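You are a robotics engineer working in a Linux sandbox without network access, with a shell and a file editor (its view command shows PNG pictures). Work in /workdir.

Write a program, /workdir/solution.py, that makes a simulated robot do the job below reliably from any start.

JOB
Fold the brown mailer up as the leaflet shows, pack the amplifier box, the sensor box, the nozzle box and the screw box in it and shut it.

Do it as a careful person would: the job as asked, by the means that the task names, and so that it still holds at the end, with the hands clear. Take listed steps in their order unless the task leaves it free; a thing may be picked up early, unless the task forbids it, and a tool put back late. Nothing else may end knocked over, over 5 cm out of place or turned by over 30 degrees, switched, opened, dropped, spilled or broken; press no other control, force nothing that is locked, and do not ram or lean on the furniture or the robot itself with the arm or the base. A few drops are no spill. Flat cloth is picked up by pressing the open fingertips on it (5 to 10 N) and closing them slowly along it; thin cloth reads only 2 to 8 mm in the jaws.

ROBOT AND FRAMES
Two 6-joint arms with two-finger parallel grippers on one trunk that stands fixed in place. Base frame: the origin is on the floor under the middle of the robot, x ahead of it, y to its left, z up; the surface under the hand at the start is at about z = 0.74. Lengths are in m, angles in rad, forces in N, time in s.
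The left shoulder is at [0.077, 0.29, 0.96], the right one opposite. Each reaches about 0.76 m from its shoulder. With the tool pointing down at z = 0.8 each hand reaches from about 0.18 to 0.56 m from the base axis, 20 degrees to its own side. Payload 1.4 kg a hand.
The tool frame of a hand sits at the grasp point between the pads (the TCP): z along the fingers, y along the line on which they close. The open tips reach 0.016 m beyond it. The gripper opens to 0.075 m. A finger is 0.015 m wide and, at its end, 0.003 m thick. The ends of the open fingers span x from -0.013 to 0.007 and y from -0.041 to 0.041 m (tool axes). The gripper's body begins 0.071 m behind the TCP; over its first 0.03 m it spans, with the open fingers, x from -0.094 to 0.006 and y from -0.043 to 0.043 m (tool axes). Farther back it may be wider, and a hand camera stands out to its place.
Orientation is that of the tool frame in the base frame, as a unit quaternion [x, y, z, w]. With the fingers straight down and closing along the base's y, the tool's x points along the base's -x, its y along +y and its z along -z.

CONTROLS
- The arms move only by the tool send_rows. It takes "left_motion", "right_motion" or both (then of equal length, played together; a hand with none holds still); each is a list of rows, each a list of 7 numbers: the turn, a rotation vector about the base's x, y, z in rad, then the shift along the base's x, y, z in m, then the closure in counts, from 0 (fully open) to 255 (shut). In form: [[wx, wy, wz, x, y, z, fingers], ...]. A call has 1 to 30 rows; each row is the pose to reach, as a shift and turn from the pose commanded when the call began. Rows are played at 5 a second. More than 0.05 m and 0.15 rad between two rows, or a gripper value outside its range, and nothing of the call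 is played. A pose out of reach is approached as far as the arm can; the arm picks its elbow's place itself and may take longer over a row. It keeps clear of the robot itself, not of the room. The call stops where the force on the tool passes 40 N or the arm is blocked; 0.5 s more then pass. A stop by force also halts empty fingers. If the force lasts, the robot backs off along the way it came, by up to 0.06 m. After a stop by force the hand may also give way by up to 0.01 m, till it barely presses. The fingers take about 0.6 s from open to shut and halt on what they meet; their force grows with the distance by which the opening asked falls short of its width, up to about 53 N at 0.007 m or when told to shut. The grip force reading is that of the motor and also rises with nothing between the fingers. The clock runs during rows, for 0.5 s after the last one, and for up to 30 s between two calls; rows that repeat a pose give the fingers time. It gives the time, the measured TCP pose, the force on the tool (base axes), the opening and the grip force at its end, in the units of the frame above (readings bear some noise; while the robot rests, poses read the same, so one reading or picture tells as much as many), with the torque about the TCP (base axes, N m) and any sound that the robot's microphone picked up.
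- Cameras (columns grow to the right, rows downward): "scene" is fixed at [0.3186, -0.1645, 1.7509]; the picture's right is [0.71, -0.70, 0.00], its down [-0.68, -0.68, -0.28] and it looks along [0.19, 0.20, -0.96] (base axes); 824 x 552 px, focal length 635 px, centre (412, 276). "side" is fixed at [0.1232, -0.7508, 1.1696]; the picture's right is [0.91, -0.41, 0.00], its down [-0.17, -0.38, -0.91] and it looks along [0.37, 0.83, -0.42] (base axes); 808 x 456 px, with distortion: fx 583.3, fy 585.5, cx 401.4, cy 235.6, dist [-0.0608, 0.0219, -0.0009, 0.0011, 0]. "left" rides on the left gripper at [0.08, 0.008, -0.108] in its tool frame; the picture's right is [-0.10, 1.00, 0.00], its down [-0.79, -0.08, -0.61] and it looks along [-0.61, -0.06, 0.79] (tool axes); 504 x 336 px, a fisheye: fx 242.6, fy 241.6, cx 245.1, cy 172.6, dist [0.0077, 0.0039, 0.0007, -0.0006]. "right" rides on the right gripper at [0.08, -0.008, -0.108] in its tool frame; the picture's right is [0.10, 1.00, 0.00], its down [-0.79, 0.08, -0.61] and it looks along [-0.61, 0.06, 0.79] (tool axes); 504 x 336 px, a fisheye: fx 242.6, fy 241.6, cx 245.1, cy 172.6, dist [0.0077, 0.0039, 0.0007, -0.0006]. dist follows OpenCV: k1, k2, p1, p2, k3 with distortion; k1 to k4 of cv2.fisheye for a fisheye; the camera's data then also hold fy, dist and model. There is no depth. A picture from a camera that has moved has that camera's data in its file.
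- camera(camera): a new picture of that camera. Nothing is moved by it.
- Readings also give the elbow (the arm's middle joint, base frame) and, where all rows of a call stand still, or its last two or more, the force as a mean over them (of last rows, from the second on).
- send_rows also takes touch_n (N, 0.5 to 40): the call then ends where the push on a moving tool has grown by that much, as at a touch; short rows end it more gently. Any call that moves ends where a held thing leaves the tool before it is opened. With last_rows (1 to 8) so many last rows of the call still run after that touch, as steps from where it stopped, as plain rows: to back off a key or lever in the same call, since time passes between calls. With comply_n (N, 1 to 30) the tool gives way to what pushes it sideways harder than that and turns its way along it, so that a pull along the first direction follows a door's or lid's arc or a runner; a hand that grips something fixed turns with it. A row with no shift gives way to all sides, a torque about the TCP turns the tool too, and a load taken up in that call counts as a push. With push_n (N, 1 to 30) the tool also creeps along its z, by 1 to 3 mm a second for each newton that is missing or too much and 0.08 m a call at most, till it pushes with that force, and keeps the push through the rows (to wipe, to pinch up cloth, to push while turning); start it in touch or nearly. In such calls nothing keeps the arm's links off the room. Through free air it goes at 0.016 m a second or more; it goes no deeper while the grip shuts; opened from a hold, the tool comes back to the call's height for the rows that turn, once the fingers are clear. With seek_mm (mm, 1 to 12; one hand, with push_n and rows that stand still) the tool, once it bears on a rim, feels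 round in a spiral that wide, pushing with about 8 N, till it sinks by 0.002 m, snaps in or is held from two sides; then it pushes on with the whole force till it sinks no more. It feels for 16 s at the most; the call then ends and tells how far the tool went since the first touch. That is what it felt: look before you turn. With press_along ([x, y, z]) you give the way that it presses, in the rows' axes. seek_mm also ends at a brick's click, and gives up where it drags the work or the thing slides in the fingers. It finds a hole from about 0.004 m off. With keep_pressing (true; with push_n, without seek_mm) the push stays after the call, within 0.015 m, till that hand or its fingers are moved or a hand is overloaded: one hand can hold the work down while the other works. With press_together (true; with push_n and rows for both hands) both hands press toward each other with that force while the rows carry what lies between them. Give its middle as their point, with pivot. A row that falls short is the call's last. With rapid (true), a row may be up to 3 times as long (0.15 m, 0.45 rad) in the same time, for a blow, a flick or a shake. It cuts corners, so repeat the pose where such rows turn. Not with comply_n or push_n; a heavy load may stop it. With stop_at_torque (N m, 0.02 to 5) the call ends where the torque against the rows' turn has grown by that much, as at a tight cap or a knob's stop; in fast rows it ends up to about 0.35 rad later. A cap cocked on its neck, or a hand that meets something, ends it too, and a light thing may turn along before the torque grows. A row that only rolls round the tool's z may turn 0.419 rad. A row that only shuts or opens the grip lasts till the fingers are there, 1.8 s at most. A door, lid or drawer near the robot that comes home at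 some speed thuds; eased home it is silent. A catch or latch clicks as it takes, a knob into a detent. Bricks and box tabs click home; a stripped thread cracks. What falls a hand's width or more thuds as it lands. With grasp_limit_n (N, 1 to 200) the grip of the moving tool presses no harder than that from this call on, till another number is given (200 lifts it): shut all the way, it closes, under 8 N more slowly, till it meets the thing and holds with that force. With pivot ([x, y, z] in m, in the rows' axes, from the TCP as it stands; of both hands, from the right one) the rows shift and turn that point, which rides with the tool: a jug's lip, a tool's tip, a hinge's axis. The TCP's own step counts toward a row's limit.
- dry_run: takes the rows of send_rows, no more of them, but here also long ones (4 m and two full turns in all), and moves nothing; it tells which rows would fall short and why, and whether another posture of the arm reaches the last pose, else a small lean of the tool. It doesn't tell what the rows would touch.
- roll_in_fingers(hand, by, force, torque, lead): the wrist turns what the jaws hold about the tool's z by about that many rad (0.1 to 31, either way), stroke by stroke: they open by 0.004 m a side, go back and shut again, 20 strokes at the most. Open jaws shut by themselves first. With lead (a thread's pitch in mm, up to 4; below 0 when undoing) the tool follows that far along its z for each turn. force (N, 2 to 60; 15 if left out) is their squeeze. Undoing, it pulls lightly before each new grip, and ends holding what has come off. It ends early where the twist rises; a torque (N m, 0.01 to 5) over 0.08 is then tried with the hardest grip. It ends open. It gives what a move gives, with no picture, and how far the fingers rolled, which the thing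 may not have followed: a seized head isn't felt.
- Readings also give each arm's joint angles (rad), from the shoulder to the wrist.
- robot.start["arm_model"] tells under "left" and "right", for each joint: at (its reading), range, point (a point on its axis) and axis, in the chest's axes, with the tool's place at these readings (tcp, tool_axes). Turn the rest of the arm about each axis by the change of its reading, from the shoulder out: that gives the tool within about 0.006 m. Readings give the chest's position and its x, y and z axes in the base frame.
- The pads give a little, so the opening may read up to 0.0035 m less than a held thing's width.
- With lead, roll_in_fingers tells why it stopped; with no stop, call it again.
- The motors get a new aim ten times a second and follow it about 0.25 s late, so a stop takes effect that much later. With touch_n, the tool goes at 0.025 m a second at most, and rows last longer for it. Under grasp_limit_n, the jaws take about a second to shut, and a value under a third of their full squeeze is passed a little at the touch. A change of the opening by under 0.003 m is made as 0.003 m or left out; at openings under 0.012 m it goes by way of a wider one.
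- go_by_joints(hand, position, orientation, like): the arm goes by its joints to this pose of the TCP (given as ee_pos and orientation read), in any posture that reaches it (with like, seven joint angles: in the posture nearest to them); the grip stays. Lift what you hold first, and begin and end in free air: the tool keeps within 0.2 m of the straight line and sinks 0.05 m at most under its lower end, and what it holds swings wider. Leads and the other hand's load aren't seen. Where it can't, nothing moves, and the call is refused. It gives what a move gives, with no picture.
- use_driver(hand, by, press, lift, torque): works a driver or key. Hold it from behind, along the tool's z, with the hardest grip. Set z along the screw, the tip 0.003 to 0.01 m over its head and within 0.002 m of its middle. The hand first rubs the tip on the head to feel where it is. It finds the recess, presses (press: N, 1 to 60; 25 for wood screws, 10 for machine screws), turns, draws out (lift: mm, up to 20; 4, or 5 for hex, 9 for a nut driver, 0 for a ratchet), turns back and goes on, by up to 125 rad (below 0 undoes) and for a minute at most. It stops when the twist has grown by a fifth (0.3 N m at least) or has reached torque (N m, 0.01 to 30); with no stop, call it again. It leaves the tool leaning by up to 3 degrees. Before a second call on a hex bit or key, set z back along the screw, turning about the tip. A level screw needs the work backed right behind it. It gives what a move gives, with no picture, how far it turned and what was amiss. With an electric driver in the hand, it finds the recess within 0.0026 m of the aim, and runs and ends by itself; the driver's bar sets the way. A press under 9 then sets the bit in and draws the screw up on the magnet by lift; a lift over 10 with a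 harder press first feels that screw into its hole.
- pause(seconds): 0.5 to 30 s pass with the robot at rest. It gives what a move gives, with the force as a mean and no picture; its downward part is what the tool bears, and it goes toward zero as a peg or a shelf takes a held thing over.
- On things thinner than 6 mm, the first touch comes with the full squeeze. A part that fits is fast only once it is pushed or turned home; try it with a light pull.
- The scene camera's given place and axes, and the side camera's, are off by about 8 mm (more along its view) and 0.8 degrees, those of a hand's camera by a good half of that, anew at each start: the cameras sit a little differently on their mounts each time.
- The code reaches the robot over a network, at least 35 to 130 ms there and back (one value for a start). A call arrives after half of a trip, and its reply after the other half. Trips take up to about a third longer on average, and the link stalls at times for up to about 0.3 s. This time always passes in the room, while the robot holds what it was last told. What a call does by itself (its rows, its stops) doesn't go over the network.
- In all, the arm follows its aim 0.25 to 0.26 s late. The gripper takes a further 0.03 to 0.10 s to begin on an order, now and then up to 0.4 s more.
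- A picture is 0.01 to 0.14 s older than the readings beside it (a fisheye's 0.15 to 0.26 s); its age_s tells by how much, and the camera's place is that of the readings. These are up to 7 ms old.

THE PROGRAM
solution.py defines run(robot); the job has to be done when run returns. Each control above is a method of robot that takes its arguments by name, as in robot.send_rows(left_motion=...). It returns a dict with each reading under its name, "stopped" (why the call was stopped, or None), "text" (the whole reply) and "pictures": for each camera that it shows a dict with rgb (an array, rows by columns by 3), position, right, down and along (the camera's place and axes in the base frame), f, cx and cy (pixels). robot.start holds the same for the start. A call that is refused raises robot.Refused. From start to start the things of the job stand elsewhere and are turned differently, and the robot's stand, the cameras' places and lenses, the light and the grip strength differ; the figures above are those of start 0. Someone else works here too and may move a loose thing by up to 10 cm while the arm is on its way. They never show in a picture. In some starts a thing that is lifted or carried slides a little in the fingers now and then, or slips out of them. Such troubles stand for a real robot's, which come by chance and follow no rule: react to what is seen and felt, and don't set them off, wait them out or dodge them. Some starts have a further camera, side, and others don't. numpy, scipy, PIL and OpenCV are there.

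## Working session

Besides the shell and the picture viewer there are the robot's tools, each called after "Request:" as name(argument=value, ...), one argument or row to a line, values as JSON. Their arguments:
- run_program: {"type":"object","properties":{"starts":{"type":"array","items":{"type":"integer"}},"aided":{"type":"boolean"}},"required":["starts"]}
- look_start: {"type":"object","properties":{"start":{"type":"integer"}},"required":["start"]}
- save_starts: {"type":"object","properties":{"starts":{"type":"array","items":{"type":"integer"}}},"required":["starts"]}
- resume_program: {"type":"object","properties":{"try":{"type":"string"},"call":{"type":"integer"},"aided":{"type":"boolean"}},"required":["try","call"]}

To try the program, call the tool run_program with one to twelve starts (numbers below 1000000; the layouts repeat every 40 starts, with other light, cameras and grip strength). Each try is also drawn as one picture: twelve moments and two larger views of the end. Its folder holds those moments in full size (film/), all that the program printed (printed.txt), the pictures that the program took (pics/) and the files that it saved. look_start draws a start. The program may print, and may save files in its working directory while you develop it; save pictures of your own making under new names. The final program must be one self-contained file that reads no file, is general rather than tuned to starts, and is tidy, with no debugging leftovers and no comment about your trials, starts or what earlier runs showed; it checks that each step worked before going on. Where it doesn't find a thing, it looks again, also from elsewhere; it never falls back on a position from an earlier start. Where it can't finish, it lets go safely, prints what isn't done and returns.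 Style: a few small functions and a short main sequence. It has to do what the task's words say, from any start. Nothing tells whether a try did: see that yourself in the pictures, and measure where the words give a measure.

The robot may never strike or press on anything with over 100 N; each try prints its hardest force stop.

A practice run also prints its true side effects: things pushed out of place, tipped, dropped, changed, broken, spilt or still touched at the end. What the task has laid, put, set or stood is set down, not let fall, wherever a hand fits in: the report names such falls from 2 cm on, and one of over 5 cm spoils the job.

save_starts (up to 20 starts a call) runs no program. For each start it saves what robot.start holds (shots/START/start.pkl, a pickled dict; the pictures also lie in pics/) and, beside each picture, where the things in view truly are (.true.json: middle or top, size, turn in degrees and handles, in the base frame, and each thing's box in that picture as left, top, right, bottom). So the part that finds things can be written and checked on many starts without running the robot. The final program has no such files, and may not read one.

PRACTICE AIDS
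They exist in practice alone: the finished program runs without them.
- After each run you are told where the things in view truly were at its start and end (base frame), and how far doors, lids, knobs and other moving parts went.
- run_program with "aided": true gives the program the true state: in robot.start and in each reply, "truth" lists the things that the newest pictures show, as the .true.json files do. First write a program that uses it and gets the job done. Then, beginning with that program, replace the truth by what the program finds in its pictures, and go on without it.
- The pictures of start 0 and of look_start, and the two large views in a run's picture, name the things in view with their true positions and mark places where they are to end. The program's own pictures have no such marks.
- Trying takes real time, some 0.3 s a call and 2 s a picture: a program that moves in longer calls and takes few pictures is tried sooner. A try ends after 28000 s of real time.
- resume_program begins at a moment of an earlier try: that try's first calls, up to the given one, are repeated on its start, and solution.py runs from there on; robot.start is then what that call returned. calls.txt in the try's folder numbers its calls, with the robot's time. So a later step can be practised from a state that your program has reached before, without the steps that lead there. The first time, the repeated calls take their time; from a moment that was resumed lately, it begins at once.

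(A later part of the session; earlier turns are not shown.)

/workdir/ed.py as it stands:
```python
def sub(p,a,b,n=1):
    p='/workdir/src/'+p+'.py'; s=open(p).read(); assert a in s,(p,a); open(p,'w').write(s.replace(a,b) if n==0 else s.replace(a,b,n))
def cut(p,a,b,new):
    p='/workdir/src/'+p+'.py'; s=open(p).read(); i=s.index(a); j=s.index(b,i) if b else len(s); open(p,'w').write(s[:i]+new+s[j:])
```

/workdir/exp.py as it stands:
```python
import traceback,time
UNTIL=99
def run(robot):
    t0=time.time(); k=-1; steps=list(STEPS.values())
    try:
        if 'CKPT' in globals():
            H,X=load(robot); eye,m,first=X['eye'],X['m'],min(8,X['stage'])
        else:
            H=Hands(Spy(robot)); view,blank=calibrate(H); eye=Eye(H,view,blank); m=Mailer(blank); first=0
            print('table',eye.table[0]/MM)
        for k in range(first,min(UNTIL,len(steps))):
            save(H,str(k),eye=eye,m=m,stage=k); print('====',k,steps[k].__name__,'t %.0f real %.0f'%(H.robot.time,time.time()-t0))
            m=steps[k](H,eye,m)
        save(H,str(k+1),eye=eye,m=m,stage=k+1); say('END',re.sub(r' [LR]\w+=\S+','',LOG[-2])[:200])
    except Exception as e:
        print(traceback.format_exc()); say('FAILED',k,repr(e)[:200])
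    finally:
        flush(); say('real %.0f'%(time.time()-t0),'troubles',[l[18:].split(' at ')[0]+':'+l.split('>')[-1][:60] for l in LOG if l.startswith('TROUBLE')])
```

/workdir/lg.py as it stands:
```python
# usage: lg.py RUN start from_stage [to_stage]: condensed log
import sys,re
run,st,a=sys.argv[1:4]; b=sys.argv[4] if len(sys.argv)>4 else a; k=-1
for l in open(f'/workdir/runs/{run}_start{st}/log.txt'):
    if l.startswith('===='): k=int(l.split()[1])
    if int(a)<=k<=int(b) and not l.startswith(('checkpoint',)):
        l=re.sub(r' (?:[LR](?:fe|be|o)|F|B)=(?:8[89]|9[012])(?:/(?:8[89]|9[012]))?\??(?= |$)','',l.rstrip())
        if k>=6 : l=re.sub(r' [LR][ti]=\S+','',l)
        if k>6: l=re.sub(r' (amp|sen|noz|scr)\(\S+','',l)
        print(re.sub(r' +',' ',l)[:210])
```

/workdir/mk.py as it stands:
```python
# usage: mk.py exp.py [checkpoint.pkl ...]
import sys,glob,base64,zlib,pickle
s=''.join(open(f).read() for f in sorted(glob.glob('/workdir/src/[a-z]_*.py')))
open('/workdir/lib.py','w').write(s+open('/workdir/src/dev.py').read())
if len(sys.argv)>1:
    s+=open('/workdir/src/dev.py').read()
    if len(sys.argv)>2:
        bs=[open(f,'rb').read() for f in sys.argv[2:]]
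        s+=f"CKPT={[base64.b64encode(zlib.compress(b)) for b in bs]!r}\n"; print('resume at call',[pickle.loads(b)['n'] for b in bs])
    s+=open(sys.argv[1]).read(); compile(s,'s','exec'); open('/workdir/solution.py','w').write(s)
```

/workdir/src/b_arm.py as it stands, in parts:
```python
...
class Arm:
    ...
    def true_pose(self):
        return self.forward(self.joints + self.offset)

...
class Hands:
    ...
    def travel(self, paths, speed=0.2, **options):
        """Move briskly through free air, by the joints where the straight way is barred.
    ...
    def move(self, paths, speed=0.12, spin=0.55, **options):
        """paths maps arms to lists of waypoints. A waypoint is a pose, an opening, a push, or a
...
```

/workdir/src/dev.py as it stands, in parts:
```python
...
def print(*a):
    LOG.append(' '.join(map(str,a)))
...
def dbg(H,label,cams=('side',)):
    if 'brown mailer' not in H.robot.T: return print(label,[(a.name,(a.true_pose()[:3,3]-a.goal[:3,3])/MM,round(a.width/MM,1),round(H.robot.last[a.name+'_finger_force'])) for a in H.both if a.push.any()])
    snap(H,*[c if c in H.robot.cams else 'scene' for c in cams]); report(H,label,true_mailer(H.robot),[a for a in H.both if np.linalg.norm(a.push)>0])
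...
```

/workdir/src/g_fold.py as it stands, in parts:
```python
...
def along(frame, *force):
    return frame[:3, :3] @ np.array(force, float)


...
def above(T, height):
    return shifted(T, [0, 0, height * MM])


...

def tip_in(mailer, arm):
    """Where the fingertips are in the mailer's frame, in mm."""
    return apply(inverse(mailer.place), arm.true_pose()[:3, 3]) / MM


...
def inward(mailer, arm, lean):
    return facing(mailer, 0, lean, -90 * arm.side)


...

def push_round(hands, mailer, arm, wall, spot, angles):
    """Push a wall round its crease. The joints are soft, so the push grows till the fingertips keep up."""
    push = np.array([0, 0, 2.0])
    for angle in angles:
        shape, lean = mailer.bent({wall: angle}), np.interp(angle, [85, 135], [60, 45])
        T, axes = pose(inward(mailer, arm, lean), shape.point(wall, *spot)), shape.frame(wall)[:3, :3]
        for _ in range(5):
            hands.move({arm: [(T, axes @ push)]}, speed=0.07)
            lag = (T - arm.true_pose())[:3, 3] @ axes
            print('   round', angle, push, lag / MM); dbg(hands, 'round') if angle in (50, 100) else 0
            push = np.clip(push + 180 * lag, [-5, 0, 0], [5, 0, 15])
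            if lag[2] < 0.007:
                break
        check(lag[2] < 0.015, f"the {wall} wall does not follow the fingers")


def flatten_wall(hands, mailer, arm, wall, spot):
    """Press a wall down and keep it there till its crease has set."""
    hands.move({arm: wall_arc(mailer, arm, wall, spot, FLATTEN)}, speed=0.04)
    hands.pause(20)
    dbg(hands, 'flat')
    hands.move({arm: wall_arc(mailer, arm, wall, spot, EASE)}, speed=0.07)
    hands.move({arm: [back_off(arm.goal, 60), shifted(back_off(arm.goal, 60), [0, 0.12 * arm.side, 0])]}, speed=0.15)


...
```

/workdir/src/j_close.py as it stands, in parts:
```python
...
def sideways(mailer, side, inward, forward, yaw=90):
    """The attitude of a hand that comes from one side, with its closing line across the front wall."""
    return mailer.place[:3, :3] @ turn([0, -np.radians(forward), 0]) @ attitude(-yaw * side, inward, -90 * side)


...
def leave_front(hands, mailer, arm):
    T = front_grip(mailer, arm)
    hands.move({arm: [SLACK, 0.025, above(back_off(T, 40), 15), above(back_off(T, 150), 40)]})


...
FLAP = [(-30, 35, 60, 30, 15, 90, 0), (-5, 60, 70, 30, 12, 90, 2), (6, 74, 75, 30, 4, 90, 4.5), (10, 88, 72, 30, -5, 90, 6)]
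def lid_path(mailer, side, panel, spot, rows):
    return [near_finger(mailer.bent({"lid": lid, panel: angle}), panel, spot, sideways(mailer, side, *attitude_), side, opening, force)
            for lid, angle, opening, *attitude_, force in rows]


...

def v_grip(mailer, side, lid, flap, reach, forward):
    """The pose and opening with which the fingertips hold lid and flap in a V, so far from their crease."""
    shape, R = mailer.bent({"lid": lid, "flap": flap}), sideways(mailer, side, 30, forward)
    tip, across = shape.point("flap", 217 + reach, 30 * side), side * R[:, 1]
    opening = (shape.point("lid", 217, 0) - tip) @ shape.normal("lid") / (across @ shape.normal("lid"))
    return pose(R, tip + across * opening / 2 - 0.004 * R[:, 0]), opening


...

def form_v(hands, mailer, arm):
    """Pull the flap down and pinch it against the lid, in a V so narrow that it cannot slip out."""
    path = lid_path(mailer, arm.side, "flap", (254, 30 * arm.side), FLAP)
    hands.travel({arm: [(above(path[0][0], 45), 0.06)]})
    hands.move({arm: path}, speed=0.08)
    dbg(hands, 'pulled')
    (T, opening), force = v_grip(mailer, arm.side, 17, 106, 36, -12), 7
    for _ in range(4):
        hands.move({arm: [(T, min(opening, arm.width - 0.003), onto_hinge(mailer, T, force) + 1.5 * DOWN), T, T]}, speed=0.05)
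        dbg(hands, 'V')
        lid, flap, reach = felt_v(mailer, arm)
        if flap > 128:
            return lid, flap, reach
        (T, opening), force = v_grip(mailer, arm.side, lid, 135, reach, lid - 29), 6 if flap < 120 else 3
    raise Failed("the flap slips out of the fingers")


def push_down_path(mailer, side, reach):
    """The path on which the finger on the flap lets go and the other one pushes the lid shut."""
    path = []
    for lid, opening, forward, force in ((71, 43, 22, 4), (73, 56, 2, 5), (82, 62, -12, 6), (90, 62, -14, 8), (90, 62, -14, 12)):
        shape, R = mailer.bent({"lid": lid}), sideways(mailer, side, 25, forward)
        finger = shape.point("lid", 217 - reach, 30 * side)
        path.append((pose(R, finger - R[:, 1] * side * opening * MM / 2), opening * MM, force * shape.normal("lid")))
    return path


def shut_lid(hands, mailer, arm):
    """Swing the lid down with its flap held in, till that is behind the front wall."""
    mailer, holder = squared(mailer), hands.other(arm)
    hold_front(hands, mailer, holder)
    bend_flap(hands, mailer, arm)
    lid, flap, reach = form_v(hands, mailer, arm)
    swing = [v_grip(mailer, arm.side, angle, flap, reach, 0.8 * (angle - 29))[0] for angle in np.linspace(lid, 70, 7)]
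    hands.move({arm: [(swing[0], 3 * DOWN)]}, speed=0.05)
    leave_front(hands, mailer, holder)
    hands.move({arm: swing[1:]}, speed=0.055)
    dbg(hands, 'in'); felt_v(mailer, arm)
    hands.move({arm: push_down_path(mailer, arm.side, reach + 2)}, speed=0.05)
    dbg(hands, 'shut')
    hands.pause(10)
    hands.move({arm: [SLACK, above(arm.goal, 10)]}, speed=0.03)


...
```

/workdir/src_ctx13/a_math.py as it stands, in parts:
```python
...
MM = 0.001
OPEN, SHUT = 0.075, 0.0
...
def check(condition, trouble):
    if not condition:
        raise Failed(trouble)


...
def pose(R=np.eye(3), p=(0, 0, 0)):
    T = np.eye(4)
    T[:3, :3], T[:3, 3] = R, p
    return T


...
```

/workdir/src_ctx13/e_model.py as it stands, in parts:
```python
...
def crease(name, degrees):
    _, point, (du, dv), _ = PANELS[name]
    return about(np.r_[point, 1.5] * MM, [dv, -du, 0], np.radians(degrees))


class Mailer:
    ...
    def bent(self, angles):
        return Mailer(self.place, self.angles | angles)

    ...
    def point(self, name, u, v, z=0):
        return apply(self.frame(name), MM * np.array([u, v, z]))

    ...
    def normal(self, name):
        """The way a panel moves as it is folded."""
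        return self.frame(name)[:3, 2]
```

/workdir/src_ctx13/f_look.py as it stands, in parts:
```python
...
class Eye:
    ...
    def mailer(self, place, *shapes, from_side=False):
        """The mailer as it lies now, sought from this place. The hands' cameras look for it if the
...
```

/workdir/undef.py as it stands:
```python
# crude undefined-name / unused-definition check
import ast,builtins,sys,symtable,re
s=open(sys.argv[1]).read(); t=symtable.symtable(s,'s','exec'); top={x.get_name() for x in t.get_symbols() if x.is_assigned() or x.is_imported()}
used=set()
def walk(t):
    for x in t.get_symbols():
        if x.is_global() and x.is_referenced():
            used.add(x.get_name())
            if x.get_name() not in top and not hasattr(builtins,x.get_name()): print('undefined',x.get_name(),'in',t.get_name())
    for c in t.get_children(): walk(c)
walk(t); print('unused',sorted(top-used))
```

```bash
cd /workdir; cat > /tmp/e.py <<'EOF'
from ed import *
cut('g_fold','def push_round(','def flatten_wall(','''def push_round(hands, mailer, arm, wall, spot, angles):
    """Push a wall round its crease."""
    shapes = {angle: mailer.bent({wall: angle}) for angle in angles}
    steps = [(pose(inward(mailer, arm, np.interp(angle, [85, 135], [60, 45])), shape.point(wall, *spot)), SHUT, shape.frame(wall))
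             for angle, shape in shapes.items()]
    keep_up(hands, arm, steps, (0, 0, 2), (-5, 0, 0), (5, 0, 15))


''')
sub('g_fold','def tip_in(','''def keep_up(hands, arm, steps, push, least, most):
    """Take the fingers through steps against a crease, each a pose, an opening and the pushed panel's frame.
    The joints are soft, so the push, counted in that frame, is adjusted till the fingers keep up."""
    for T, opening, frame in steps:
        for _ in range(4):
            hands.move({arm: [(T, opening, along(frame, *push))]}, speed=0.07)
            lag = (T - arm.true_pose())[:3, 3] @ frame[:3, :3]
            print('   keep', np.array(push), lag / MM)
            push, before = np.clip(push + 180 * lag, least, most), push
            if np.linalg.norm(push - before) < 1:
                break
        check(lag[2] < 0.015, "the card does not give way")


def tip_in(''')
cut('j_close','def v_grip(','def push_down_path(','''def v_grip(mailer, side, lid, flap):
    """The pose and opening with which the fingertips hold lid and flap in a V, and the lid's frame."""
    shape, R = mailer.bent({"lid": lid, "flap": flap}), sideways(mailer, side, 30, 0.8 * (lid - 29))
    tip, across = shape.point("flap", 254, 30 * side), side * R[:, 1]
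    opening = (shape.point("lid", 217, 0) - tip) @ shape.normal("lid") / (across @ shape.normal("lid"))
    return pose(R, tip + across * opening / 2 - 0.004 * R[:, 0]), opening, shape.frame("lid")


def form_v(hands, mailer, arm):
    """Pull the flap down and pinch it against the lid, in a V so narrow that it cannot slip out."""
    path = lid_path(mailer, arm.side, "flap", (254, 30 * arm.side), FLAP)
    hands.travel({arm: [(above(path[0][0], 45), 0.06)]})
    hands.move({arm: path}, speed=0.08)
    dbg(hands, 'pulled')
    steps = [v_grip(mailer, arm.side, *angles) for angles in ((15, 104), (19, 120), (22, 136))]
    keep_up(hands, arm, steps, (-6, 0, 0), (-11, 0, -3), (0, 0, 10))
    dbg(hands, 'V')
    hands.move({arm: [along(steps[-1][2], -3, 0, 3)]})


''')
sub('j_close','def push_down_path(mailer, side, reach):','def push_down_path(mailer, side):')
sub('j_close','shape.point("lid", 217 - reach, 30 * side)','shape.point("lid", 178, 30 * side)')
cut('j_close','    lid, flap, reach = form_v(','    dbg(hands, \'shut\')','''    form_v(hands, mailer, arm)
    leave_front(hands, mailer, holder)
    keep_up(hands, arm, [v_grip(mailer, arm.side, lid, 135) for lid in range(30, 71, 10)], (-3, 0, 4), (-4, 0, 0), (-2, 0, 12))
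    dbg(hands, 'in')
    hands.move({arm: push_down_path(mailer, arm.side)}, speed=0.05)
''')
EOF
python3 /tmp/e.py; cat src/i_pack.py | sed -n 1,163p
```

```text
# ---------------------------------------------------------------- the small boxes

# For each box: how it is turned in the hand, the hand's lean, and its way in as u, v and height in mm.
# On its way the sensor box pushes the amplifier box aside.
SLOTS = {"amplifier": (0, 28, [(0, 34, 18), (2, 34, 0)]),
         "sensor": (90, 36, [(10, -23, 18), (10, -23, 3), (12, -12, 3), (12, 2, 3), (27, 1, 2), (27, 1, 0)]),
         "nozzle": (0, 28, [(2, -51, 18), (2, -47, 0)]),
         "screw": (90, 19, [(-14, 0, 24), (-19, 0, 0)])}
GRIP_HEIGHT = 3


def by_joints(arm, T, start=None):
    """Waypoints for a long way through free air, on which no joint winds up against its stop."""
    first, last = arm.solve(arm.goal if start is None else start)[0], arm.solve(T, arm.home)[0]
    ends = [arm.forward(q) for q in (first, last)]
    shares = np.linspace(0, 1, 2 + int(np.abs(last - first).max() / 0.3))[1:-1]
    return [pose(arm.forward(first + t * (last - first))[:3, :3], between(*ends, t)[:3, 3]) for t in shares] + [T]


def reaches(arm, T, margin):
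    near = np.linalg.norm(apply(T, [-0.044, 0, -0.18]) - arm.points[1]) < 0.57 - 0.15 * margin
    return near and all(reach_margin(arm, above(T, height)) > margin for height in (0, 80))


def hold(turned_by, lean):
    """A hand's pose in a box's frame."""
    return at(turned(np.eye(4), turned_by), 0, 0, GRIP_HEIGHT, 0, lean, 0)


def span(name, turned_by):
    return MM * SIZES[name][turned_by % 180 == 0]


def packing_holds(name):
    turned_by, lean, _ = SLOTS[name]
    return [(turned_by + flip, lean) for flip in (0, 180)]


def any_holds(name):
    turns = [SLOTS[name][0] + by for by in (0, 180, 90, 270) if span(name, SLOTS[name][0] + by) < 0.06]
    return [(turned_by, lean) for lean in (28, 10, 45, 56) for turned_by in turns]


def grips(hands, box, holds, skews=(0,), margins=(0.15,)):
    """The arms that reach a box with one of these holds, the nearer one first. A box that is
    taken askew turns straight between the fingers."""
    arms = sorted(hands.both, key=lambda arm: -arm.side * box[1, 3])
    for skew, margin, arm, held in product(skews, margins, arms, holds):
        if reaches(arm, turned(box, skew) @ hold(*held), margin):
            yield arm, held, turned(box, skew) @ hold(*held)


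def holds(arm, width):
    return arm.opening == SHUT and abs(arm.width - width) < 0.005


def take_box(hands, eye, arm, name, box, grip, width):
    """Pick a box up, if it is still there when the hand arrives."""
    hands.travel({arm: [(arm.goal, min(OPEN, width + 0.03))] + by_joints(arm, above(grip, 80)) + [above(grip, 45)]})
    score, seen = find_box(eye.view(arm), name, box[:2, 3] - 0.02, box[:2, 3] + 0.02)
    print('   hand sees', name, '%.2f' % score, (seen[:2, 3] - box[:2, 3]) / MM)
    check(score > 0.45 and gap(seen, box)[0] < 0.014, "the box has been moved")
    grip = shifted(grip, 0.35 * (seen - box)[:3, 3])
    hands.move({arm: [above(grip, 30), above(grip, 20), above(grip, 10), above(grip, 4), grip]})
    hands.move({arm: [SHUT, grip, grip, grip]}, grasp_limit_n=22)
    check(holds(arm, width), "the fingers have missed the box")
    hands.move({arm: [above(grip, 80)]}, carrying=True)


def put_box(hands, arm, width, way, via):
    """Carry a box to the beginning of a way down, follow that and let go."""
    for T in (*via, above(way[0], 62)):
        hands.travel({arm: by_joints(arm, T)}, carrying=True)
        check(holds(arm, width), "the box has slipped out")
    hands.move({arm: [above(way[0], 25)]}, speed=0.1, carrying=True)
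    hands.move({arm: [*way, 1.5 * DOWN]}, speed=0.045, carrying=True)
    arm.opening = arm.width - 0.002
    hands.move({arm: [width + 0.005, (way[-1], SLACK), above(way[-1], 14), above(way[-1], 85)]}, grasp_limit_n=200)


def straight_down(T):
    return [above(T, 18), T]


def move_box(hands, eye, arm, name, box, grip, width, way, via=()):
    """Take a box and put it down elsewhere. If the way is barred, it goes back to where it was."""
    try:
        take_box(hands, eye, arm, name, box, grip, width)
        put_box(hands, arm, width, way, via)
    finally:
        if holds(arm, width):
            put_box(hands, arm, width, straight_down(grip), [at_least(arm.goal, 0.09), *via])
    for T in via:
        hands.travel({arm: [T]})


def outline(place, corners):
    return apply(place, np.c_[corners, np.zeros(len(corners))])[:, :2]


def rectangle(place, first, last, half):
    return outline(place, MM * np.array([(first, half), (last, half), (last, -half), (first, -half)]))


def busy_zones(blank, sideways, upright):
    """The parts of the table over which the mailer or the hands pass while it is folded."""
    zones = [outline(pose(between(blank, sideways, t)[:3, :3], between(blank, sideways, min(1, t + ahead))[:3, 3]), OUTLINE)
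             for t in np.linspace(0, 1, 10) for ahead in (0, 0.3)]
    zones += [rectangle(between(sideways, upright, t), -90, 90, 220) for t in np.linspace(0, 1, 5)]
    zones += [rectangle(sideways, -200, 340, 55), rectangle(shifted(sideways, [0.055, 0, 0]), -255, 0, 75)]
    return zones + [rectangle(upright, -70, 70, 320), rectangle(upright, 0, 300, 150)]


def room(zones, point):
    return -max(within(zone, point) for zone in zones)


def radius(name):
    return MM * np.hypot(*SIZES[name]) / 2


def parking_places(eye, zones, name, boxes):
    """Spots on the table that are clear of the zones and of the other boxes, the best first."""
    low, high = eye.table
    middle = flat(high[0], (low[1] + high[1]) / 2, 0)
    zones = zones + [rectangle(middle, -20, 300, 200)]
    spots = []
    for spot in product(np.arange(low[0] + 0.06, high[0] + 0.1, 0.02), np.arange(low[1] + 0.055, high[1] - 0.05, 0.02)):
        free = min([room(zones, np.array(spot))] + [np.linalg.norm(box[:2, 3] - spot) - radius(other) - 0.01
                                                   for other, box in boxes.items() if other != name]) - radius(name)
        if free > -0.02:
            spots.append((0.05 * np.linalg.norm(boxes[name][:2, 3] - spot) - min(free, 0.02), spot))
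    return [spot for _, spot in sorted(spots)]


def set_aside(hands, eye, name, box, spots):
    """Move a box to the first of these spots that the hand reaches and from where it can be packed."""
    options = list(islice(grips(hands, box, any_holds(name), (0, 15, -15, 30, -30), (0.12, 0.05)), 4))
    for spot, (arm, held, grip), yaw in product(spots, options, (0, 40, -40)):
        goal = flat(*spot, np.radians(yaw - held[0]))
        if (arm.side * spot[1] > -0.15 and reaches(arm, goal @ hold(*held), 0.12)
                and any(grips(hands, goal, packing_holds(name), margins=(0.2,)))):
            print('park', name, arm.name, np.array(spot) / MM)
            return attempt(hands, move_box, eye, arm, name, box, grip, span(name, held[0]), straight_down(goal @ hold(*held)))
    raise Failed(f"there is no place for the {name} box")


def in_the_way(hands, zones, boxes):
    return [name for name, box in boxes.items() if room(zones, box[:2, 3]) < radius(name)
            or not any(grips(hands, box, packing_holds(name)))]


def stow(hands, eye, mailer, name, box):
    """Put a box in its place in the mailer, or first to where the hand can take it as it has to."""
    for arm, held, grip in grips(hands, box, packing_holds(name), (0, 15, -15), (0.15, 0.06)):
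        way = [at(mailer.place, u, v, CARD / MM + GRIP_HEIGHT + height, 0, held[1], 0) for u, v, height in SLOTS[name][2]]
        via = pose(way[0][:3, :3], apply(mailer.place, [-0.015, 0.23 * arm.side, 0.1]))
        return attempt(hands, move_box, eye, arm, name, box, grip, span(name, held[0]), way, [via])
    boxes = eye.boxes(list(SLOTS)[list(SLOTS).index(name):]) | {name: box}
    set_aside(hands, eye, name, box, parking_places(eye, [rectangle(mailer.place, -100, 300, 170)], name, boxes))
    return False
```

```bash
cd /workdir; cat > /tmp/e.py <<'EOF'
from ed import *
sub('i_pack','(12, -12, 3), (12, 2, 3), (27, 1, 2), (27, 1, 0)]','(12, -12, 3), (12, -1, 3), (27, -2, 2), (27, -2, 0)]')
EOF
python3 /tmp/e.py
python3 mk.py exp.py; python3 undef.py solution.py
```

```text
undefined CKPT in load
unused ['res', 'run', 'trace', 'truth', 'untrace']
```

Request:
run_program(
  starts=[0,12],
  aided=true,
)

```text
start 0: the program ran to its end; ended at 1407 s after 525 calls; force stops 0; side effects: none; picture: runs/100_start0/film.png
truly, at the start (base frame, m): brown mailer middle [0.438, 0.002, 0.741], turned -85.0 degrees; amplifier box middle [0.579, 0.292, 0.749], turned 9.0 degrees; brown mailer inside top [0.442, 0.002, 0.743], turned -85.0 degrees; sensor box middle [0.473, 0.335, 0.749], turned 78.0 degrees; nozzle box middle [0.476, -0.351, 0.749], turned 4.0 degrees; screw box middle [0.606, -0.188, 0.749], turned -160.0 degrees; brown mailer left front ear middle [0.346, 0.107, 0.741], turned to -0.0 degrees (shut 90.0, open 0.0); brown mailer left wall top middle [0.423, 0.156, 0.741], turned to 0.0 degrees (shut 90.0, open 0.0); brown mailer left outer wall middle [0.426, 0.124, 0.741], turned to -0.0 degrees (shut 90.0, open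 0.0); brown mailer left inner wall middle [0.42, 0.187, 0.741], turned to 0.0 degrees (shut 90.0, open 0.0); brown mailer right front ear middle [0.367, -0.119, 0.741], turned to -0.0 degrees (shut 90.0, open 0.0); brown mailer front wall middle [0.355, -0.006, 0.741], turned to 0.0 degrees (shut 90.0, open 0.0); brown mailer right outer wall middle [0.449, -0.12, 0.741], turned to -0.0 degrees (shut 90.0, open 0.0); brown mailer right wall top middle [0.452, -0.153, 0.741], turned to 0.0 degrees (shut 90.0, open 0.0); brown mailer right inner wall middle [0.455, -0.184, 0.741], turned to 0.0 degrees (shut 90.0, open 0.0); brown mailer left back ear middle [0.508, 0.122, 0.741], turned to 0.0 degrees (shut 90.0, open 0.0)
truly, at the end (base frame, m): spare lead plug middle [0.103, 0.816, 0.816], turned 0.0 degrees; spare lead coupler middle [0.228, 0.816, 0.807], turned 0.0 degrees; spare lead coupler middle [0.288, 0.798, 0.807], turned 0.0 degrees
truly, parts that move: brown mailer left front ear turns from 90 (shut) to 0 (open) degrees: -0 at the start, -76.1 to 156.7 on the way, 89.5 at the end; brown mailer left wall top turns from 90 (shut) to 0 (open) degrees: 0 at the start, -0.1 to 91 on the way, 89.1 at the end; brown mailer left outer wall turns from 90 (shut) to 0 (open) degrees: -0 at the start, -0 to 90.5 on the way, 89.5 at the end; brown mailer left inner wall turns from 90 (shut) to 0 (open) degrees: 0 at the start, -0.1 to 110.2 on the way, 90.2 at the end; brown mailer right front ear turns from 90 (shut) to 0 (open) degrees: -0 at the start, -76.1 to 150.8 on the way, 89.5 at the end; brown mailer front wall turns from 90 (shut) to 0 (open) degrees: 0 at the start, 0 to 162 on the way, 89.4 at the end; brown mailer right outer wall turns from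 90 (shut) to 0 (open) degrees: -0 at the start, -0 to 90.5 on the way, 89.5 at the end; brown mailer right wall top turns from 90 (shut) to 0 (open) degrees: 0 at the start, 0 to 90.2 on the way, 89.1 at the end
END [525] SEE-left q0.99 [389.2  -0.7] 12.4 err [-1.8 -3.7] -0.6 F=90/89 B=90/91 lid=90/92 flap=90/88 amp(6,51,12,-2,t0) sen(30,-6,12,89,t0) noz(3,-55,12,2,t0) scr(-18,-6,12,-90,t0)
real 1967 troubles ["move_box: Failed('the box has been moved')", "shut_lid: Failed('the card is not between the fingers')"]

start 12: the program ran to its end; ended at 1240 s after 475 calls; force stops 1, the hardest at 40 N; side effects: none; picture: runs/100_start12/film.png
truly, at the start (base frame, m): brown mailer middle [0.47, -0.081, 0.741], turned -91.0 degrees; amplifier box middle [0.67, 0.249, 0.749], turned 129.0 degrees; brown mailer inside top [0.474, -0.081, 0.743], turned -91.0 degrees; sensor box middle [0.545, 0.181, 0.749], turned 45.0 degrees; nozzle box middle [0.638, -0.267, 0.749], turned -49.0 degrees; screw box middle [0.495, -0.417, 0.749], turned -109.0 degrees; brown mailer right front ear middle [0.386, -0.193, 0.741], turned to -0.0 degrees (shut 90.0, open 0.0); brown mailer right inner wall middle [0.466, -0.268, 0.741], turned to 0.0 degrees (shut 90.0, open 0.0); brown mailer right wall top middle [0.466, -0.236, 0.741], turned to 0.0 degrees (shut 90.0, open 0.0); brown mailer right outer wall middle [0.467, -0.203, 0.741], turned to -0.0 degrees (shut 90.0, open 0.0); brown mailer front wall middle [0.387, -0.079, 0.741], turned to 0.0 degrees (shut 90.0, open 0.0); brown mailer right back ear middle [0.549, -0.196, 0.741], turned to 0.0 degrees (shut 90.0, open 0.0); spare lead coupler middle [0.288, 0.698, 0.807], turned 0.0 degrees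; spare lead coupler middle [0.228, 0.716, 0.807], turned 0.0 degrees; brown mailer back wall middle [0.553, -0.083, 0.741], turned to -0.0 degrees (shut 90.0, open 0.0); brown mailer right lid wing middle [0.633, -0.188, 0.741], turned to 0.0 degrees (shut 90.0, open 0.0)
truly, at the end (base frame, m): spare lead plug middle [0.103, 0.716, 0.816], turned 0.0 degrees; spare lead coupler middle [0.228, 0.716, 0.807], turned 0.0 degrees; spare lead coupler middle [0.288, 0.698, 0.807], turned 0.0 degrees
truly, parts that move: brown mailer right front ear turns from 90 (shut) to 0 (open) degrees: -0 at the start, -77.7 to 155.3 on the way, 89.5 at the end; brown mailer right inner wall turns from 90 (shut) to 0 (open) degrees: 0 at the start, -0.1 to 111.2 on the way, 90.1 at the end; brown mailer right wall top turns from 90 (shut) to 0 (open) degrees: 0 at the start, 0 to 90.6 on the way, 89 at the end; brown mailer right outer wall turns from 90 (shut) to 0 (open) degrees: -0 at the start, -0 to 90.5 on the way, 89.5 at the end; brown mailer front wall turns from 90 (shut) to 0 (open) degrees: 0 at the start, 0 to 162.5 on the way, 89.4 at the end; brown mailer right back ear turns from 90 (shut) to 0 (open) degrees: 0 at the start, -78.8 to 148.1 on the way, 89.5 at the end; brown mailer back wall turns from 90 (shut) to 0 (open) degrees: -0 at the start, -0 to 162.7 on the way, 91.1 at the end; brown mailer right lid wing turns from 90 (shut) to 0 (open) degrees: 0 at the start, 0 to 172 on the way, 90.7 at the end
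END [475] SEE-left q0.99 [416.6  -8.7] 1.6 err [-0.4 -0.7] -0.4 F=90/89 B=92/91 lid=90/91 flap=90/88 amp(3,58,12,-1,t0) sen(26,4,12,86,t0) noz(2,-52,12,3,t0) scr(-16,-2,12,-89,t0)
real 1735 troubles ["stroke: Stopped('stopped in row 29 (right hand): the force on the t"]
```

```bash
cd /workdir; python3 lg.py 100 12 2 3 | cut -c1-150 | sed -E 's/[LR][bf]e=\S+//g' | awk '/keep/{sub(/keep /,""); printf "%s ", $0; next}{print}' | cut -c1-900; python3 lg.py 100 0 3 | cut -c1-150 | sed -E 's/[LR][bf]e=\S+//g' | grep -v keep
```

```text
==== 2 raise_back t 280 real 360
[153] lifted: Lt=1? lid=9 | ([0.446, 0.056, 0.741], -89.0, 0)
 left tip [-11.6 -2.2 -1.7] goal [-10.9 0.3 4. ] F [-5. -2. 16.7] w 0.0 g 44.7 rot 0.7
[157] swung: F=1 B=71 Lt=1? lid=17 flap=-16 | ([0.446, 0.052, 0.743], -90.0, 1)
 left tip [-11.9 -2.5 -0.8] goal [-14.9 0.1 4. ] F [-0.7 -0.9 15.4] w 0.0 g 44.3 rot 0.6
 right tip [ 73.4 -0.1 179. ] goal [ 70.7 0.8 182.4] F [ 7.2 -11.2 -6.2] w 2.2 g 57.6 rot 1.2
 [0 0 2] [-1. -1.7 0.8]  [-0.2 0. 2.1] [ 1.2 -0.9 4.9]  [0. 0. 3.] [ 2.4 -0.9 4.5]  [0.5 0. 3.8] [ 3.5 -0.4 2. ]  [1.1 0. 4.2] [-5.1 -0.1 -5. ]  [0.2 0. 3.3] [-4.6 -0.1 -4.8]  [-0.7 0. 2.4] [-4.2 -0.3 -4.3]  [-1.4 0. 1.7] [-2.9 -1.1 -3.7]  [-1.9 0. 1. ] [15.8 -2.1 7. ]  [0.9 0. 2.3] [ 8.8 -0.3 2.6]  [2.5 0. 2.7] [ 4.1 -0.7 0.7]  [3.2 0. 2.8] [-8. -0.9 -0.2]  [1.8 0. 2.8] [-7.1 -0.7 -0.3]  [0.5 0. 2.8] [-6.7 -0.8 -0.3]  [-0.7 0. 2.7] [-6.1 -0.6 -0.4] [177] 138: F=1  B=143 Lt=1?  lid=-1 flap=-1 | ([0.446, 0.052, 0.741], -87.0, 0)
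 left tip [-11.5 -1.9 -1.9] goal [-14.9 0.9 4. ] F [-2. -0.3 12.6] w 0.0 g 44.6 rot 0.9
 right tip [ 6.9 -0.4 33.5] goal [13. -0.4 36.1] F [ 8.4 -8.2 15.9] w 0.0 g 44.5 rot 2.0
[180] lid back: F=1  B=147 Lt=1?  lid=-51 flap=-3 | ([0.446, 0.052, 0.741], -87.0, 0)
 left tip [ -6.4 0.7 130. ] goal [ -5.7 0.5 134.6] F [-2.3 4.3 -2.3] w 0.0 g 44.3 rot 0.4
 right tip [ 7. -0.7 28.8] goal [13. -0.4 36.1] F [ 4.5 -2.1 13.9] w 0.0 g 44.6 rot 1.2
[184] flat: F=1  B=163 Lt=1?  lid=-26 flap=-3 | ([0.446, 0.053, 0.741], -87.0, 0)
 right tip [ 2.3 -1.6 13.7] goal [ 9. -0.2 30. ] F [ 2.2 0.5 20.6] w 0.0 g 45.1 rot 1.7
[188] SEE q0.98 [440.2 48.3] -87.4 err [-0.8 -0.7] -0.4 B=94/96? lid=-22/-25?  
==== 3 raise_front t 378 real 492
[192] lifted: F=1  B=84  lid=-25 flap=-2 | ([0.444, 0.05, 0.807], -88.0, 16)
[195] propped: F=1  B=94  lid=-22 flap=-2 | ([0.444, 0.043, 0.75], -89.0, 9)
[198] held: F=17  B=93  lid=-23 flap=-2? | ([0.444, 0.043, 0.741], -89.0, 0)
 right tip [-16.4 -18.2 0.3] goal [-19.1 -14. 4. ] F [ 0.2 -0.9 21. ] w 0.0 g 41.4 rot 0.7
 [0 0 2] [-2.4 1.8 13.5]  [-0.4 0. 4.4] [-3.6 2.4 4.8]  [-1.1 0. 5.3] [-1.1 1. 0.3]  [-1.3 0. 5.3] [-4. 2.4 0.5]  [-2. 0. 5.4] [-4.8 2.3 3.9]  [-2.9 0. 6.1] [-4. 2.5 2.7]  [-3.6 0. 6.6] [ 7.3 -0.2 -7.9]  [-2.3 0. 5.2] [ 6.4 0. -7. ]  [-1.1 0. 3.9] [ 5.9 0. -6.2]  [-0. 0. 2.8] [ 5.7 -0.1 -6. ]  [1. 0. 1.7] [-0.8 -1.1 6.6]  [0.8 0. 2.9] [-1.7 -0.7 5.3]  [0.5 0. 3.8] [-1.8 -0.7 3.3] [212] half: F=74  B=93  lid=-23 flap=-2? | ([0.444, 0.043, 0.741], -89.0, 0)
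 left tip [-66.1 25.4 41.2] goal [-63.1 24.8 43.6] F [-4.4 5.1 -3. ] w 0.0 g 45.1 rot 0.9
 right tip [-15.5 -17.5 0.2] goal [-19.1 -14. 4. ] F [-0.4 -0.1 20.4] w 0.0 g 41.6 rot 0.5
[216] SEE q0.98 [443.8 42.5] -89.0 err [-0.2 -0.5] 0.0 F=40/40? B=91/93? lid=-19/-23?  
[219] held: F=40  B=93  lid=-23 flap=-2? | ([0.444, 0.043, 0.741], -89.0, 0)
 right tip [ 12.6 -16.5 -0.3] goal [ 9.5 -10.2 4. ] F [-2.6 -1.1 21.2] w 0.0 g 41.2 rot 1.4
 [0 0 2] [-0.9 0.3 -4. ]  [-0.2 0. 1.3] [-1.9 0.5 3.7]  [-0.5 0. 2. ] [-2.1 0.7 4.9]  [-0.9 0. 2.8] [-2.5 0.6 3.6]  [-1.3 0. 3.5] [-2. 2. 0.7]  [-1.7 0. 3.6] [-1. 2.6 -0.9]  [-1.9 0. 3.4] [-0.9 2.4 -0.2] [230] 139:  F=139  B=93   lid=-23 flap=-2? | ([0.445, 0.042, 0.741], -89.0, 0)
 left tip [-21.6 25.8 26. ] goal [-20.8 28.8 32.8] F [-3.1 -3.8 12.9] w 0.0 g 44.8 rot 0.5
 right tip [ 11.2 -17.1 0.1] goal [ 8.5 -11.2 4. ] F [-0.9 -1.9 21.1] w 0.0 g 41.3 rot 1.3
[234] flat:  F=162  B=93   lid=-23 flap=-2 | ([0.444, 0.042, 0.741], -89.0, 0)
 left tip [-13.2 25.7 9.6] goal [-12.6 29.8 30.5] F [-3.4 -0.6 20.2] w 0.0 g 44.8 rot 1.3
[238] SEE q0.98 [442.4 36.5] -89.5 err [-0.6 -0.5] -0.5 F=97/98? lid=-18/-23?    
==== 3 raise_front t 378 real 491
[189] lifted: F=1   B=84 lid=-26 flap=-4 | ([0.452, -0.057, 0.816], 90.0, 16)
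[192] propped: F=1   B=94 lid=-23 flap=-3 | ([0.432, -0.038, 0.748], 89.0, 7)
[195] held: F=14   B=93 lid=-24 flap=-3? | ([0.432, -0.037, 0.741], 89.0, 0)
 left tip [-25.1 7.4 2.1] goal [-29.7 3.4 4. ] F [ 0.1 0.3 21.4] w 0.0 g 40.6 rot 1.0
[203] half: F=72   B=93 lid=-24 flap=-3? | ([0.432, -0.037, 0.741], 89.0, 0)
 left tip [-23.3 7.3 1.1] goal [-29.7 3.4 4. ] F [-0.4 -0.5 22.1] w 0.0 g 40.5 rot 1.3
 right tip [-70.5 -36.3 44.5] goal [-72. -37.3 43.6] F [ -6.3 -11.2 -5.2] w 0.0 g 41.1 rot 0.6
[207] SEE q0.98 [431.4 -41.1] 89.1 err [-0.6 -4.1] 0.1 F=36/34? B=94/93? lid=-24/-24?  
[210] held: F=34   B=93 lid=-24 flap=-3? | ([0.432, -0.037, 0.741], 89.0, 0)
 left tip [ 7.5 16.3 1.7] goal [ 4.8 10.5 4. ] F [-0.2 0.8 22.4] w 0.0 g 40.6 rot 1.2
[221] 139:   F=137   B=93 lid=-24 flap=-3? | ([0.432, -0.037, 0.741], 89.0, 0)
 left tip [ 7.7 16.2 1.8] goal [ 4.8 10.5 4. ] F [-0.1 1.4 21.8] w 0.0 g 40.7 rot 1.2
 right tip [-24.8 -28. 25.5] goal [-24.3 -29.6 32.8] F [-2.7 4.7 12.1] w 0.0 g 41.2 rot 1.1
[225] flat:   F=162   B=93 lid=-24 flap=-3 | ([0.432, -0.037, 0.741], 89.0, 0)
 right tip [-16.6 -26.7 8.9] goal [-16.1 -29.5 30.5] F [-2.6 0.1 18.9] w 0.0 g 40.8 rot 0.5
[229] SEE q0.98 [429.6 -33.1] 89.9 err [ 0.6 -3.1] -0.1 F=97/97? B=93/93? lid=-23/-24?    
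```

```bash
cd /workdir; for s in 0 12; do python3 lg.py 100 $s 5 | grep -v " tip " | sed -E 's/lid=-2[0-9]\??//; s/flap=-[0-9]\??//; s/\|.*//' | cut -c1-110; python3 lg.py 100 $s 8 | cut -c1-150 | awk '/keep/{sub(/keep /,""); printf "%s ", $0; next}{print}' | cut -c1-700; done
```

```text
==== 5 roll_sides t 687 real 850
[280] lifted: Lfe=94 Ro=10 Rt=16 Ri=7 Rbe=85?   
[284] tucked: Lfe=94 Rt=78 Ri=91 B=82   
[287] pinched: Lfe=94 Rt=68 Ri=112 B=83   
[289] pressed 23: Lfe=94 Rt=68 Ri=110 B=83   
[291] pressed 31: Lfe=94 Rt=70 Ri=109 B=83   
 TXT 292 ['heard: click, click']
[293] pressed 37: Lfe=94 Rt=88 Ri=92 B=84   
[297] SEE q0.97 [415.6 -8.5] -0.3 err [ 1.6 -3.5] -0.3 /-26? Lfe=90/94? Rt=90/90? Ri=90/89?
[306] lifted: Lfe=94? Lt=6 Lo=13 Li=21 Rt=90 Ri=89   
[310] tucked: Lt=91 Li=72 Rt=90? Ri=89 B=84   
[313] pinched: Lt=70 Li=110 Rt=90 Ri=89 B=84?   
[315] pressed 23: Lt=69 Li=110 Rt=90 Ri=89   
[317] pressed 31: Lt=69 Li=109 Rt=90 Ri=89   
 TXT 318 ['heard: click, click']
[319] pressed 34: Lt=91 Li=89 Rt=90 Ri=89   
[323] SEE q0.97 [417.5 -5.8] -0.6 err [ 2.5 -2.8] 0.4 /-25? Lt=90/90? Rt=90/90? Li=90/89? Ri=90/89?
==== 8 shut t 1155 real 1583
[430] wrenched: Lw=92 lid=-46 flap=110 Rw=90? | ([0.421, -0.006, 0.741], -1.0, 0)
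 left tip [126.4 26.1 185.8] goal [112.1 31.6 144.6] F [0.2 3. 7. ] w 2.0 g 52.9 rot 8.4
 right tip [-53.3 -54.3 41.9] goal [-52.4 -50.4 47. ] F [ 0.1 -1.5 16.2] w 2.4 g 53.0 rot 0.8
[434] pulled: Lw=92 lid=-38 flap=122 Rw=90? | ([0.422, -0.006, 0.741], -1.0, 0)
 left tip [ 50.3 32.3 149.4] goal [ 34.9 28.1 156.1] F [-3.6 2. 3.1] w 72.1 g 0.6 rot 3.6
 right tip [-54.3 -54.2 42. ] goal [-53.4 -50.5 47. ] F [ 1.3 -0.5 15.5] w 2.4 g 53.1 rot 0.7
 [-6 0 0] [10. -4.3 20.3]  [-4.2 0. 3.6] [ 13.3 -7.4 -23.5]  [-1.8 0. -0.6] [12.1 -1.6 -5.8]  [ 0. 0. -1.6] [12.3 0.3 -0.5]  [ 0. 0. -1.7] [3.6 0.2 8.9]  [ 0. 0. -0.1] [ 2.1 -0.1 2.7]  [0. 0. 0.3] [ 2.3 -0.6 -5.1] [442] V: Lw=92 lid=-29 flap=69 Rw=90? | ([0.422, -0.006, 0.741], -1.0, 0)
 left tip [ 11.8 25. 119.6] goal [ 15.6 24.5 123.5] F [ 7.1 -3.2 0.4] w 31.6 g 0.1 rot 1.3
 right tip [-54.4 -54.3 41.9] goal [-53.4 -50.5 47. ] F [ 0.6 -1.4 14.7] w 2.4 g 53.2 rot 0.6
 [-3 0 4] [ 9.4 -12.3 -34. ]  [-2. 0. 0.] [ 11.3 -6.3 -12.1]  [-2. 0. 0.] [ 7.1 -4.9 -1.3]  [-2. 0. 0.] [ 6.8 -3.1 2. ]  [-2. 0. 0.4] [ 4.8 -4.8 -1.4]  [-2. 0. 0.1] [ 6.3 -2. 7.9]  [-2. 0. 1.5] [ 3. -6.6 -4.5] [452] in: Lw=92 lid=-29 flap=69? Rw=90? | ([0.422, -0.006, 0.741], -1.0, 0)
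 left tip [-15. 30.9 67.5] goal [-16.2 24.3 72.7] F [2.1 0.2 2.9] w 34.7 g 0.0 rot 1.2
[454] shut: Lw=91 lid=-30 flap=69? Rw=90? | ([0.393, 0.002, 0.741], 9.0, 0)
 left tip [-16.1 39.3 35.6] goal [-9.1 22. 68.5] F [-1.1 -0.8 2.4] w 60.4 g 0.2 rot 4.8
[461] SEE-left q0.98 [394.3 -1.8] 9.9 err [ 1.3 -3.8] 0.9 lid=-28/-29 flap=0/72 Lw=90/91 Rw=90/90
[466] wrenched: Lw=91 lid=-32 flap=116 Rw=90 | ([0.393, 0.002, 0.741], 9.0, 0)
 left tip [119.9 42.6 147. ] goal [111.2 30.7 144.6] F [-1.5 3.8 5.9] w 0.0 g 40.6 rot 2.6
 right tip [-55. -55.2 42.9] goal [-52.6 -52.8 47. ] F [-1.1 -0.4 14.1] w 2.4 g 52.5 rot 0.9
TROUBLE <function shut_lid at 0x7f3230a7f100> Failed('the card is not between the fingers')
[467] trouble: Lw=91 lid=-32 flap=116 Rw=90 | ([0.393, 0.002, 0.741], 9.0, 0)
 left tip [119.9 42.6 147. ] goal [111.2 30.7 144.6] F [-1.5 3.8 5.9] w 0.0 g 40.6 rot 2.6
 right tip [-55. -55.2 42.9] goal [-52.6 -52.8 47. ] F [-1.1 -0.4 14.1] w 2.4 g 52.5 rot 0.9
[476] SEE-left q0.99 [395.5 -1.6] 10.6 err [ 1.5 -3.6] 0.6 lid=-22/-23 flap=58/75 Lw=87/91 Rw=90/90
[481] wrenched: Lw=91 lid=-43 flap=106 Rw=90 | ([0.395, 0.002, 0.741], 10.0, 0)
 left tip [112.4 32.1 142.3] goal [110.5 30.6 144.6] F [ 0.8 -3.5 3.7] w 2.0 g 52.8 rot 0.5
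 right tip [-54.8 -54.5 42.6] goal [-53.6 -52.2 47. ] F [ 2.1 0.3 14. ] w 2.4 g 52.6 rot 0.6
[485] pulled: Lw=91 lid=15 flap=105 Rw=90 | ([0.394, 0.002, 0.741], 10.0, 0)
 left tip [ 30.5 32.6 139.7] goal [ 35.3 26.6 156.1] F [-7.6 3.4 0.3] w 72.8 g 0.6 rot 2.6
 right tip [-54.2 -54.7 42.6] goal [-52.6 -52.4 47. ] F [ 0.6 -0.8 13. ] w 2.4 g 52.9 rot 0.6
 [-6 0 0] [14.1 -8.8 -1. ]  [-3.5 0. -0.2] [13.5 -8.4 -1.1]  [-1. 0. -0.4] [ 9.2 -6. -0.2]  [ 0. 0. -0.4] [ 8.7 -5.8 -0.2]  [ 0. 0. -0.5] [-0.7 -5.5 2.9]  [-0.1 0. 0.1] [-5.9 -5.5 3.2]  [-1.2 0. 0.6] [-5.3 -5.4 1.3] [493] V: Lw=91 lid=18 flap=132 Rw=90 | ([0.394, 0.002, 0.741], 10.0, 0)
 left tip [ 15.2 28.3 128.9] goal [ 16.1 22.9 123.5] F [0.4 1. 3.4] w 30.6 g 1.8 rot 1.0
 right tip [-54.3 -54.6 42.6] goal [-52.6 -52.4 47. ] F [ 0.2 -0.5 14.8] w 2.4 g 52.8 rot 0.6
 [-3 0 4] [ -1.3 -5.9 -11.7]  [-3.2 0. 1.9] [-0.6 -6.6 -9.6]  [-3.3 0. 0.2] [ 0.6 -5.8 -6.4]  [-3.2 0. 0. ] [ 2.7 -3.3 6.9]  [-2.7 0. 1.2] [ 2.7 -2.9 6.1]  [-2.3 0. 2.3] [ 2.2 -2.9 4. ]  [-2. 0. 3.1] [ 1.5 -3.2 1.5]  [-2. 0. 3.3] [ 0.9 -3.4 -1.3]  [-2. 0. 3.1] [ 0.9 -4. -2.9] [505] in: Lw=91 lid=72 flap=129 Rw=90 | ([0.402, 0.001, 0.741], 10.0, 0)
 left tip [-23.6 28.9 69.6] goal [-23.5 24.9 72.7] F [ 0. -0.3 5.7] w 35.0 g 3.4 rot 0.9
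[507] shut: Lw=91 lid=92 flap=88 Rw=90 | ([0.391, 0.003, 0.741], 13.0, 0)
 left tip [-38.7 30.8 65.5] goal [-37.4 26.2 68.5] F [-5.3 3.1 13.7] w 62.2 g 0.1 rot 1.7
[515] SEE-left q0.99 [388.5 -0.9] 12.4 err [-2.5 -3.9] -0.6 lid=90/92 flap=90/88 Lw=90/91 Rw=90/90
[518] pressed: Lw=91 lid=92 flap=88 Rw=90 | ([0.391, 0.003, 0.741], 13.0, 0)
 left tip [-34.4 2.3 56.2] goal [-33.3 -2.9 61. ] F [-1.4 1.8 15.1] w 0.0 g 37.6 rot 0.9
[525] SEE-left q0.99 [389.2 -0.7] 12.4 err [-1.8 -3.7] -0.6 lid=90/92 flap=90/88 Lw=90/91 Rw=90/90
==== 5 roll_sides t 685 real 846
[289] lifted: Rfe=93? Ri=16 Rt=7 Ro=11   
[293] tucked: Ri=88 Rt=69 F=79   
[296] pinched: Ri=111 Rt=69 F=82   
[298] pressed 23: Ri=109 Rt=69 F=82   
[300] pressed 31: Ri=109 Rt=70 F=82   
 TXT 301 ['heard: click, click']
[302] pressed 35: Ri=94 Rt=87 F=83   
[306] SEE q0.98 [417.7 -6.5] -1.6 err [0.7 0.5] 0.4 B=85/88? lid=-17/-24? Rt=90/91? Ri=90/89?
[315] lifted: Ri=89 Rt=91 Li=5 Lt=19 Lo=10   
[319] tucked: Ri=89 Rt=91? F=86 Li=63 Lt=98   
[322] pinched: Ri=89 Rt=91? F=86? Li=108 Lt=72   
 TXT 323 ['heard: click, click']
[324] pressed 23: Ri=89 Rt=91? F=86? Li=86 Lt=94   
[328] SEE q0.98 [418.4 -4.5] -2.7 err [1.4 0.5] 0.3 /-24? Lt=90/94? Rt=90/90? Li=90/86? Ri=90/89?
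==== 8 shut t 1116 real 1491
[425] wrenched: Rw=91 Lw=91 lid=-42 flap=104 | ([0.425, -0.009, 0.741], -2.0, 0)
 left tip [112.9 35.2 141.9] goal [111.5 35. 144.6] F [0.3 1.7 6.2] w 2.0 g 57.5 rot 1.3
 right tip [-54.6 -49.6 42.2] goal [-53. -47. 47.] F [ 1.4 -2.5 15.1] w 2.3 g 57.2 rot 0.7
[429] pulled: Rw=91 Lw=91 lid=20 flap=92 | ([0.425, -0.009, 0.741], -2.0, 0)
 left tip [ 31.3 36.5 145.3] goal [ 35.3 31.5 156.1] F [-10.8 3.6 1. ] w 72.9 g 1.0 rot 2.0
 right tip [-54.7 -49.6 42.1] goal [-53. -47. 47.] F [ 0.6 -1.6 15.7] w 2.3 g 58.1 rot 0.6
 [-6 0 0] [ 6.6 -6.8 -7.5]  [-4.8 0. -1.4] [ 5.9 -6.9 -6.4]  [-3.7 0. -2.5] [ 6.1 -8.1 -5. ]  [-2.7 0. -3. ] [ 5.2 -7.7 -3.8]  [-1.7 0. -3. ] [-9.9 -6.1 10.5]  [-3.5 0. -1.1] [-7.2 -7. 6.6]  [-4.8 0. 0.1] [-5.9 -6.3 2.5]  [-5.8 0. 0.5] [-4.3 -6.6 -0.6]  [-6.6 0. 0.4] [ 1.3 -7. -7. ]  [-6.4 0. -0.8] [ 4.3 -7.7 -1.1] [440] V: Rw=91 Lw=91 lid=23 flap=136 | ([0.425, -0.009, 0.741], -2.0, 0)
 left tip [ 16.6 35.7 119.2] goal [ 16. 28. 123.5] F [-0.7 0.6 4. ] w 32.4 g 2.0 rot 1.5
 right tip [-54.6 -49.6 42.2] goal [-53. -47. 47.] F [ 1.5 -1.8 14.6] w 2.3 g 58.2 rot 0.7
 STOP 442 send_rows stopped in row 4 (left hand): the held thing left the tool; the commanded p
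 [-3 0 4] [ 1.9 -5.5 -6.8]  [-2.7 0. 2.8] [ 1.9 -5.6 -6.5]  [-2.3 0. 1.6] [ 2. -5.6 -6.1]  [-2. 0. 0.5] [ 2.2 -5.6 -4.9]  [-2. 0. 0.] [ 1. -5. 6.8]  [-2. 0. 1.2] [ 0.8 -4.8 5.3]  [-2. 0. 2.2] [ 0.5 -4.5 6.8]  [-2. 0. 3.4] [-0.3 -4.7 3. ]  [-2. 0. 3.9] [-2. -4.7 -3.2]  [-2.4 0. 3.4] [-0.5 -4.3 -3.3] [454] in: Rw=91 Lw=91 lid=71 flap=133 | ([0.428, -0.01, 0.741], -1.0, 0)
 left tip [-19.9 33.3 69.8] goal [-18.3 29. 72.7] F [-0.4 0.6 5.3] w 34.7 g 3.0 rot 1.5
[456] shut: Rw=91 Lw=91 lid=92 flap=88 | ([0.417, -0.008, 0.741], 2.0, 0)
 left tip [-34.4 36.8 64.4] goal [-31.4 32.6 68.5] F [-4.8 1.6 11.7] w 62.6 g 0.1 rot 2.0
[465] SEE-left q0.98 [415.9 -8.7] 1.3 err [-1.1 -0.7] -0.7 lid=90/92 flap=90/88 Lw=90/91 Rw=90/91
[468] pressed: Rw=91 Lw=91 lid=92 flap=88 | ([0.417, -0.008, 0.741], 2.0, 0)
 left tip [-35. 3.7 54.8] goal [-31.1 -0.3 61. ] F [ 3.4 -2.3 14.7] w 0.0 g 44.2 rot 1.3
[475] SEE-left q0.99 [416.6 -8.7] 1.6 err [-0.4 -0.7] -0.4 lid=90/91 flap=90/88 Lw=90/91 Rw=90/91
```

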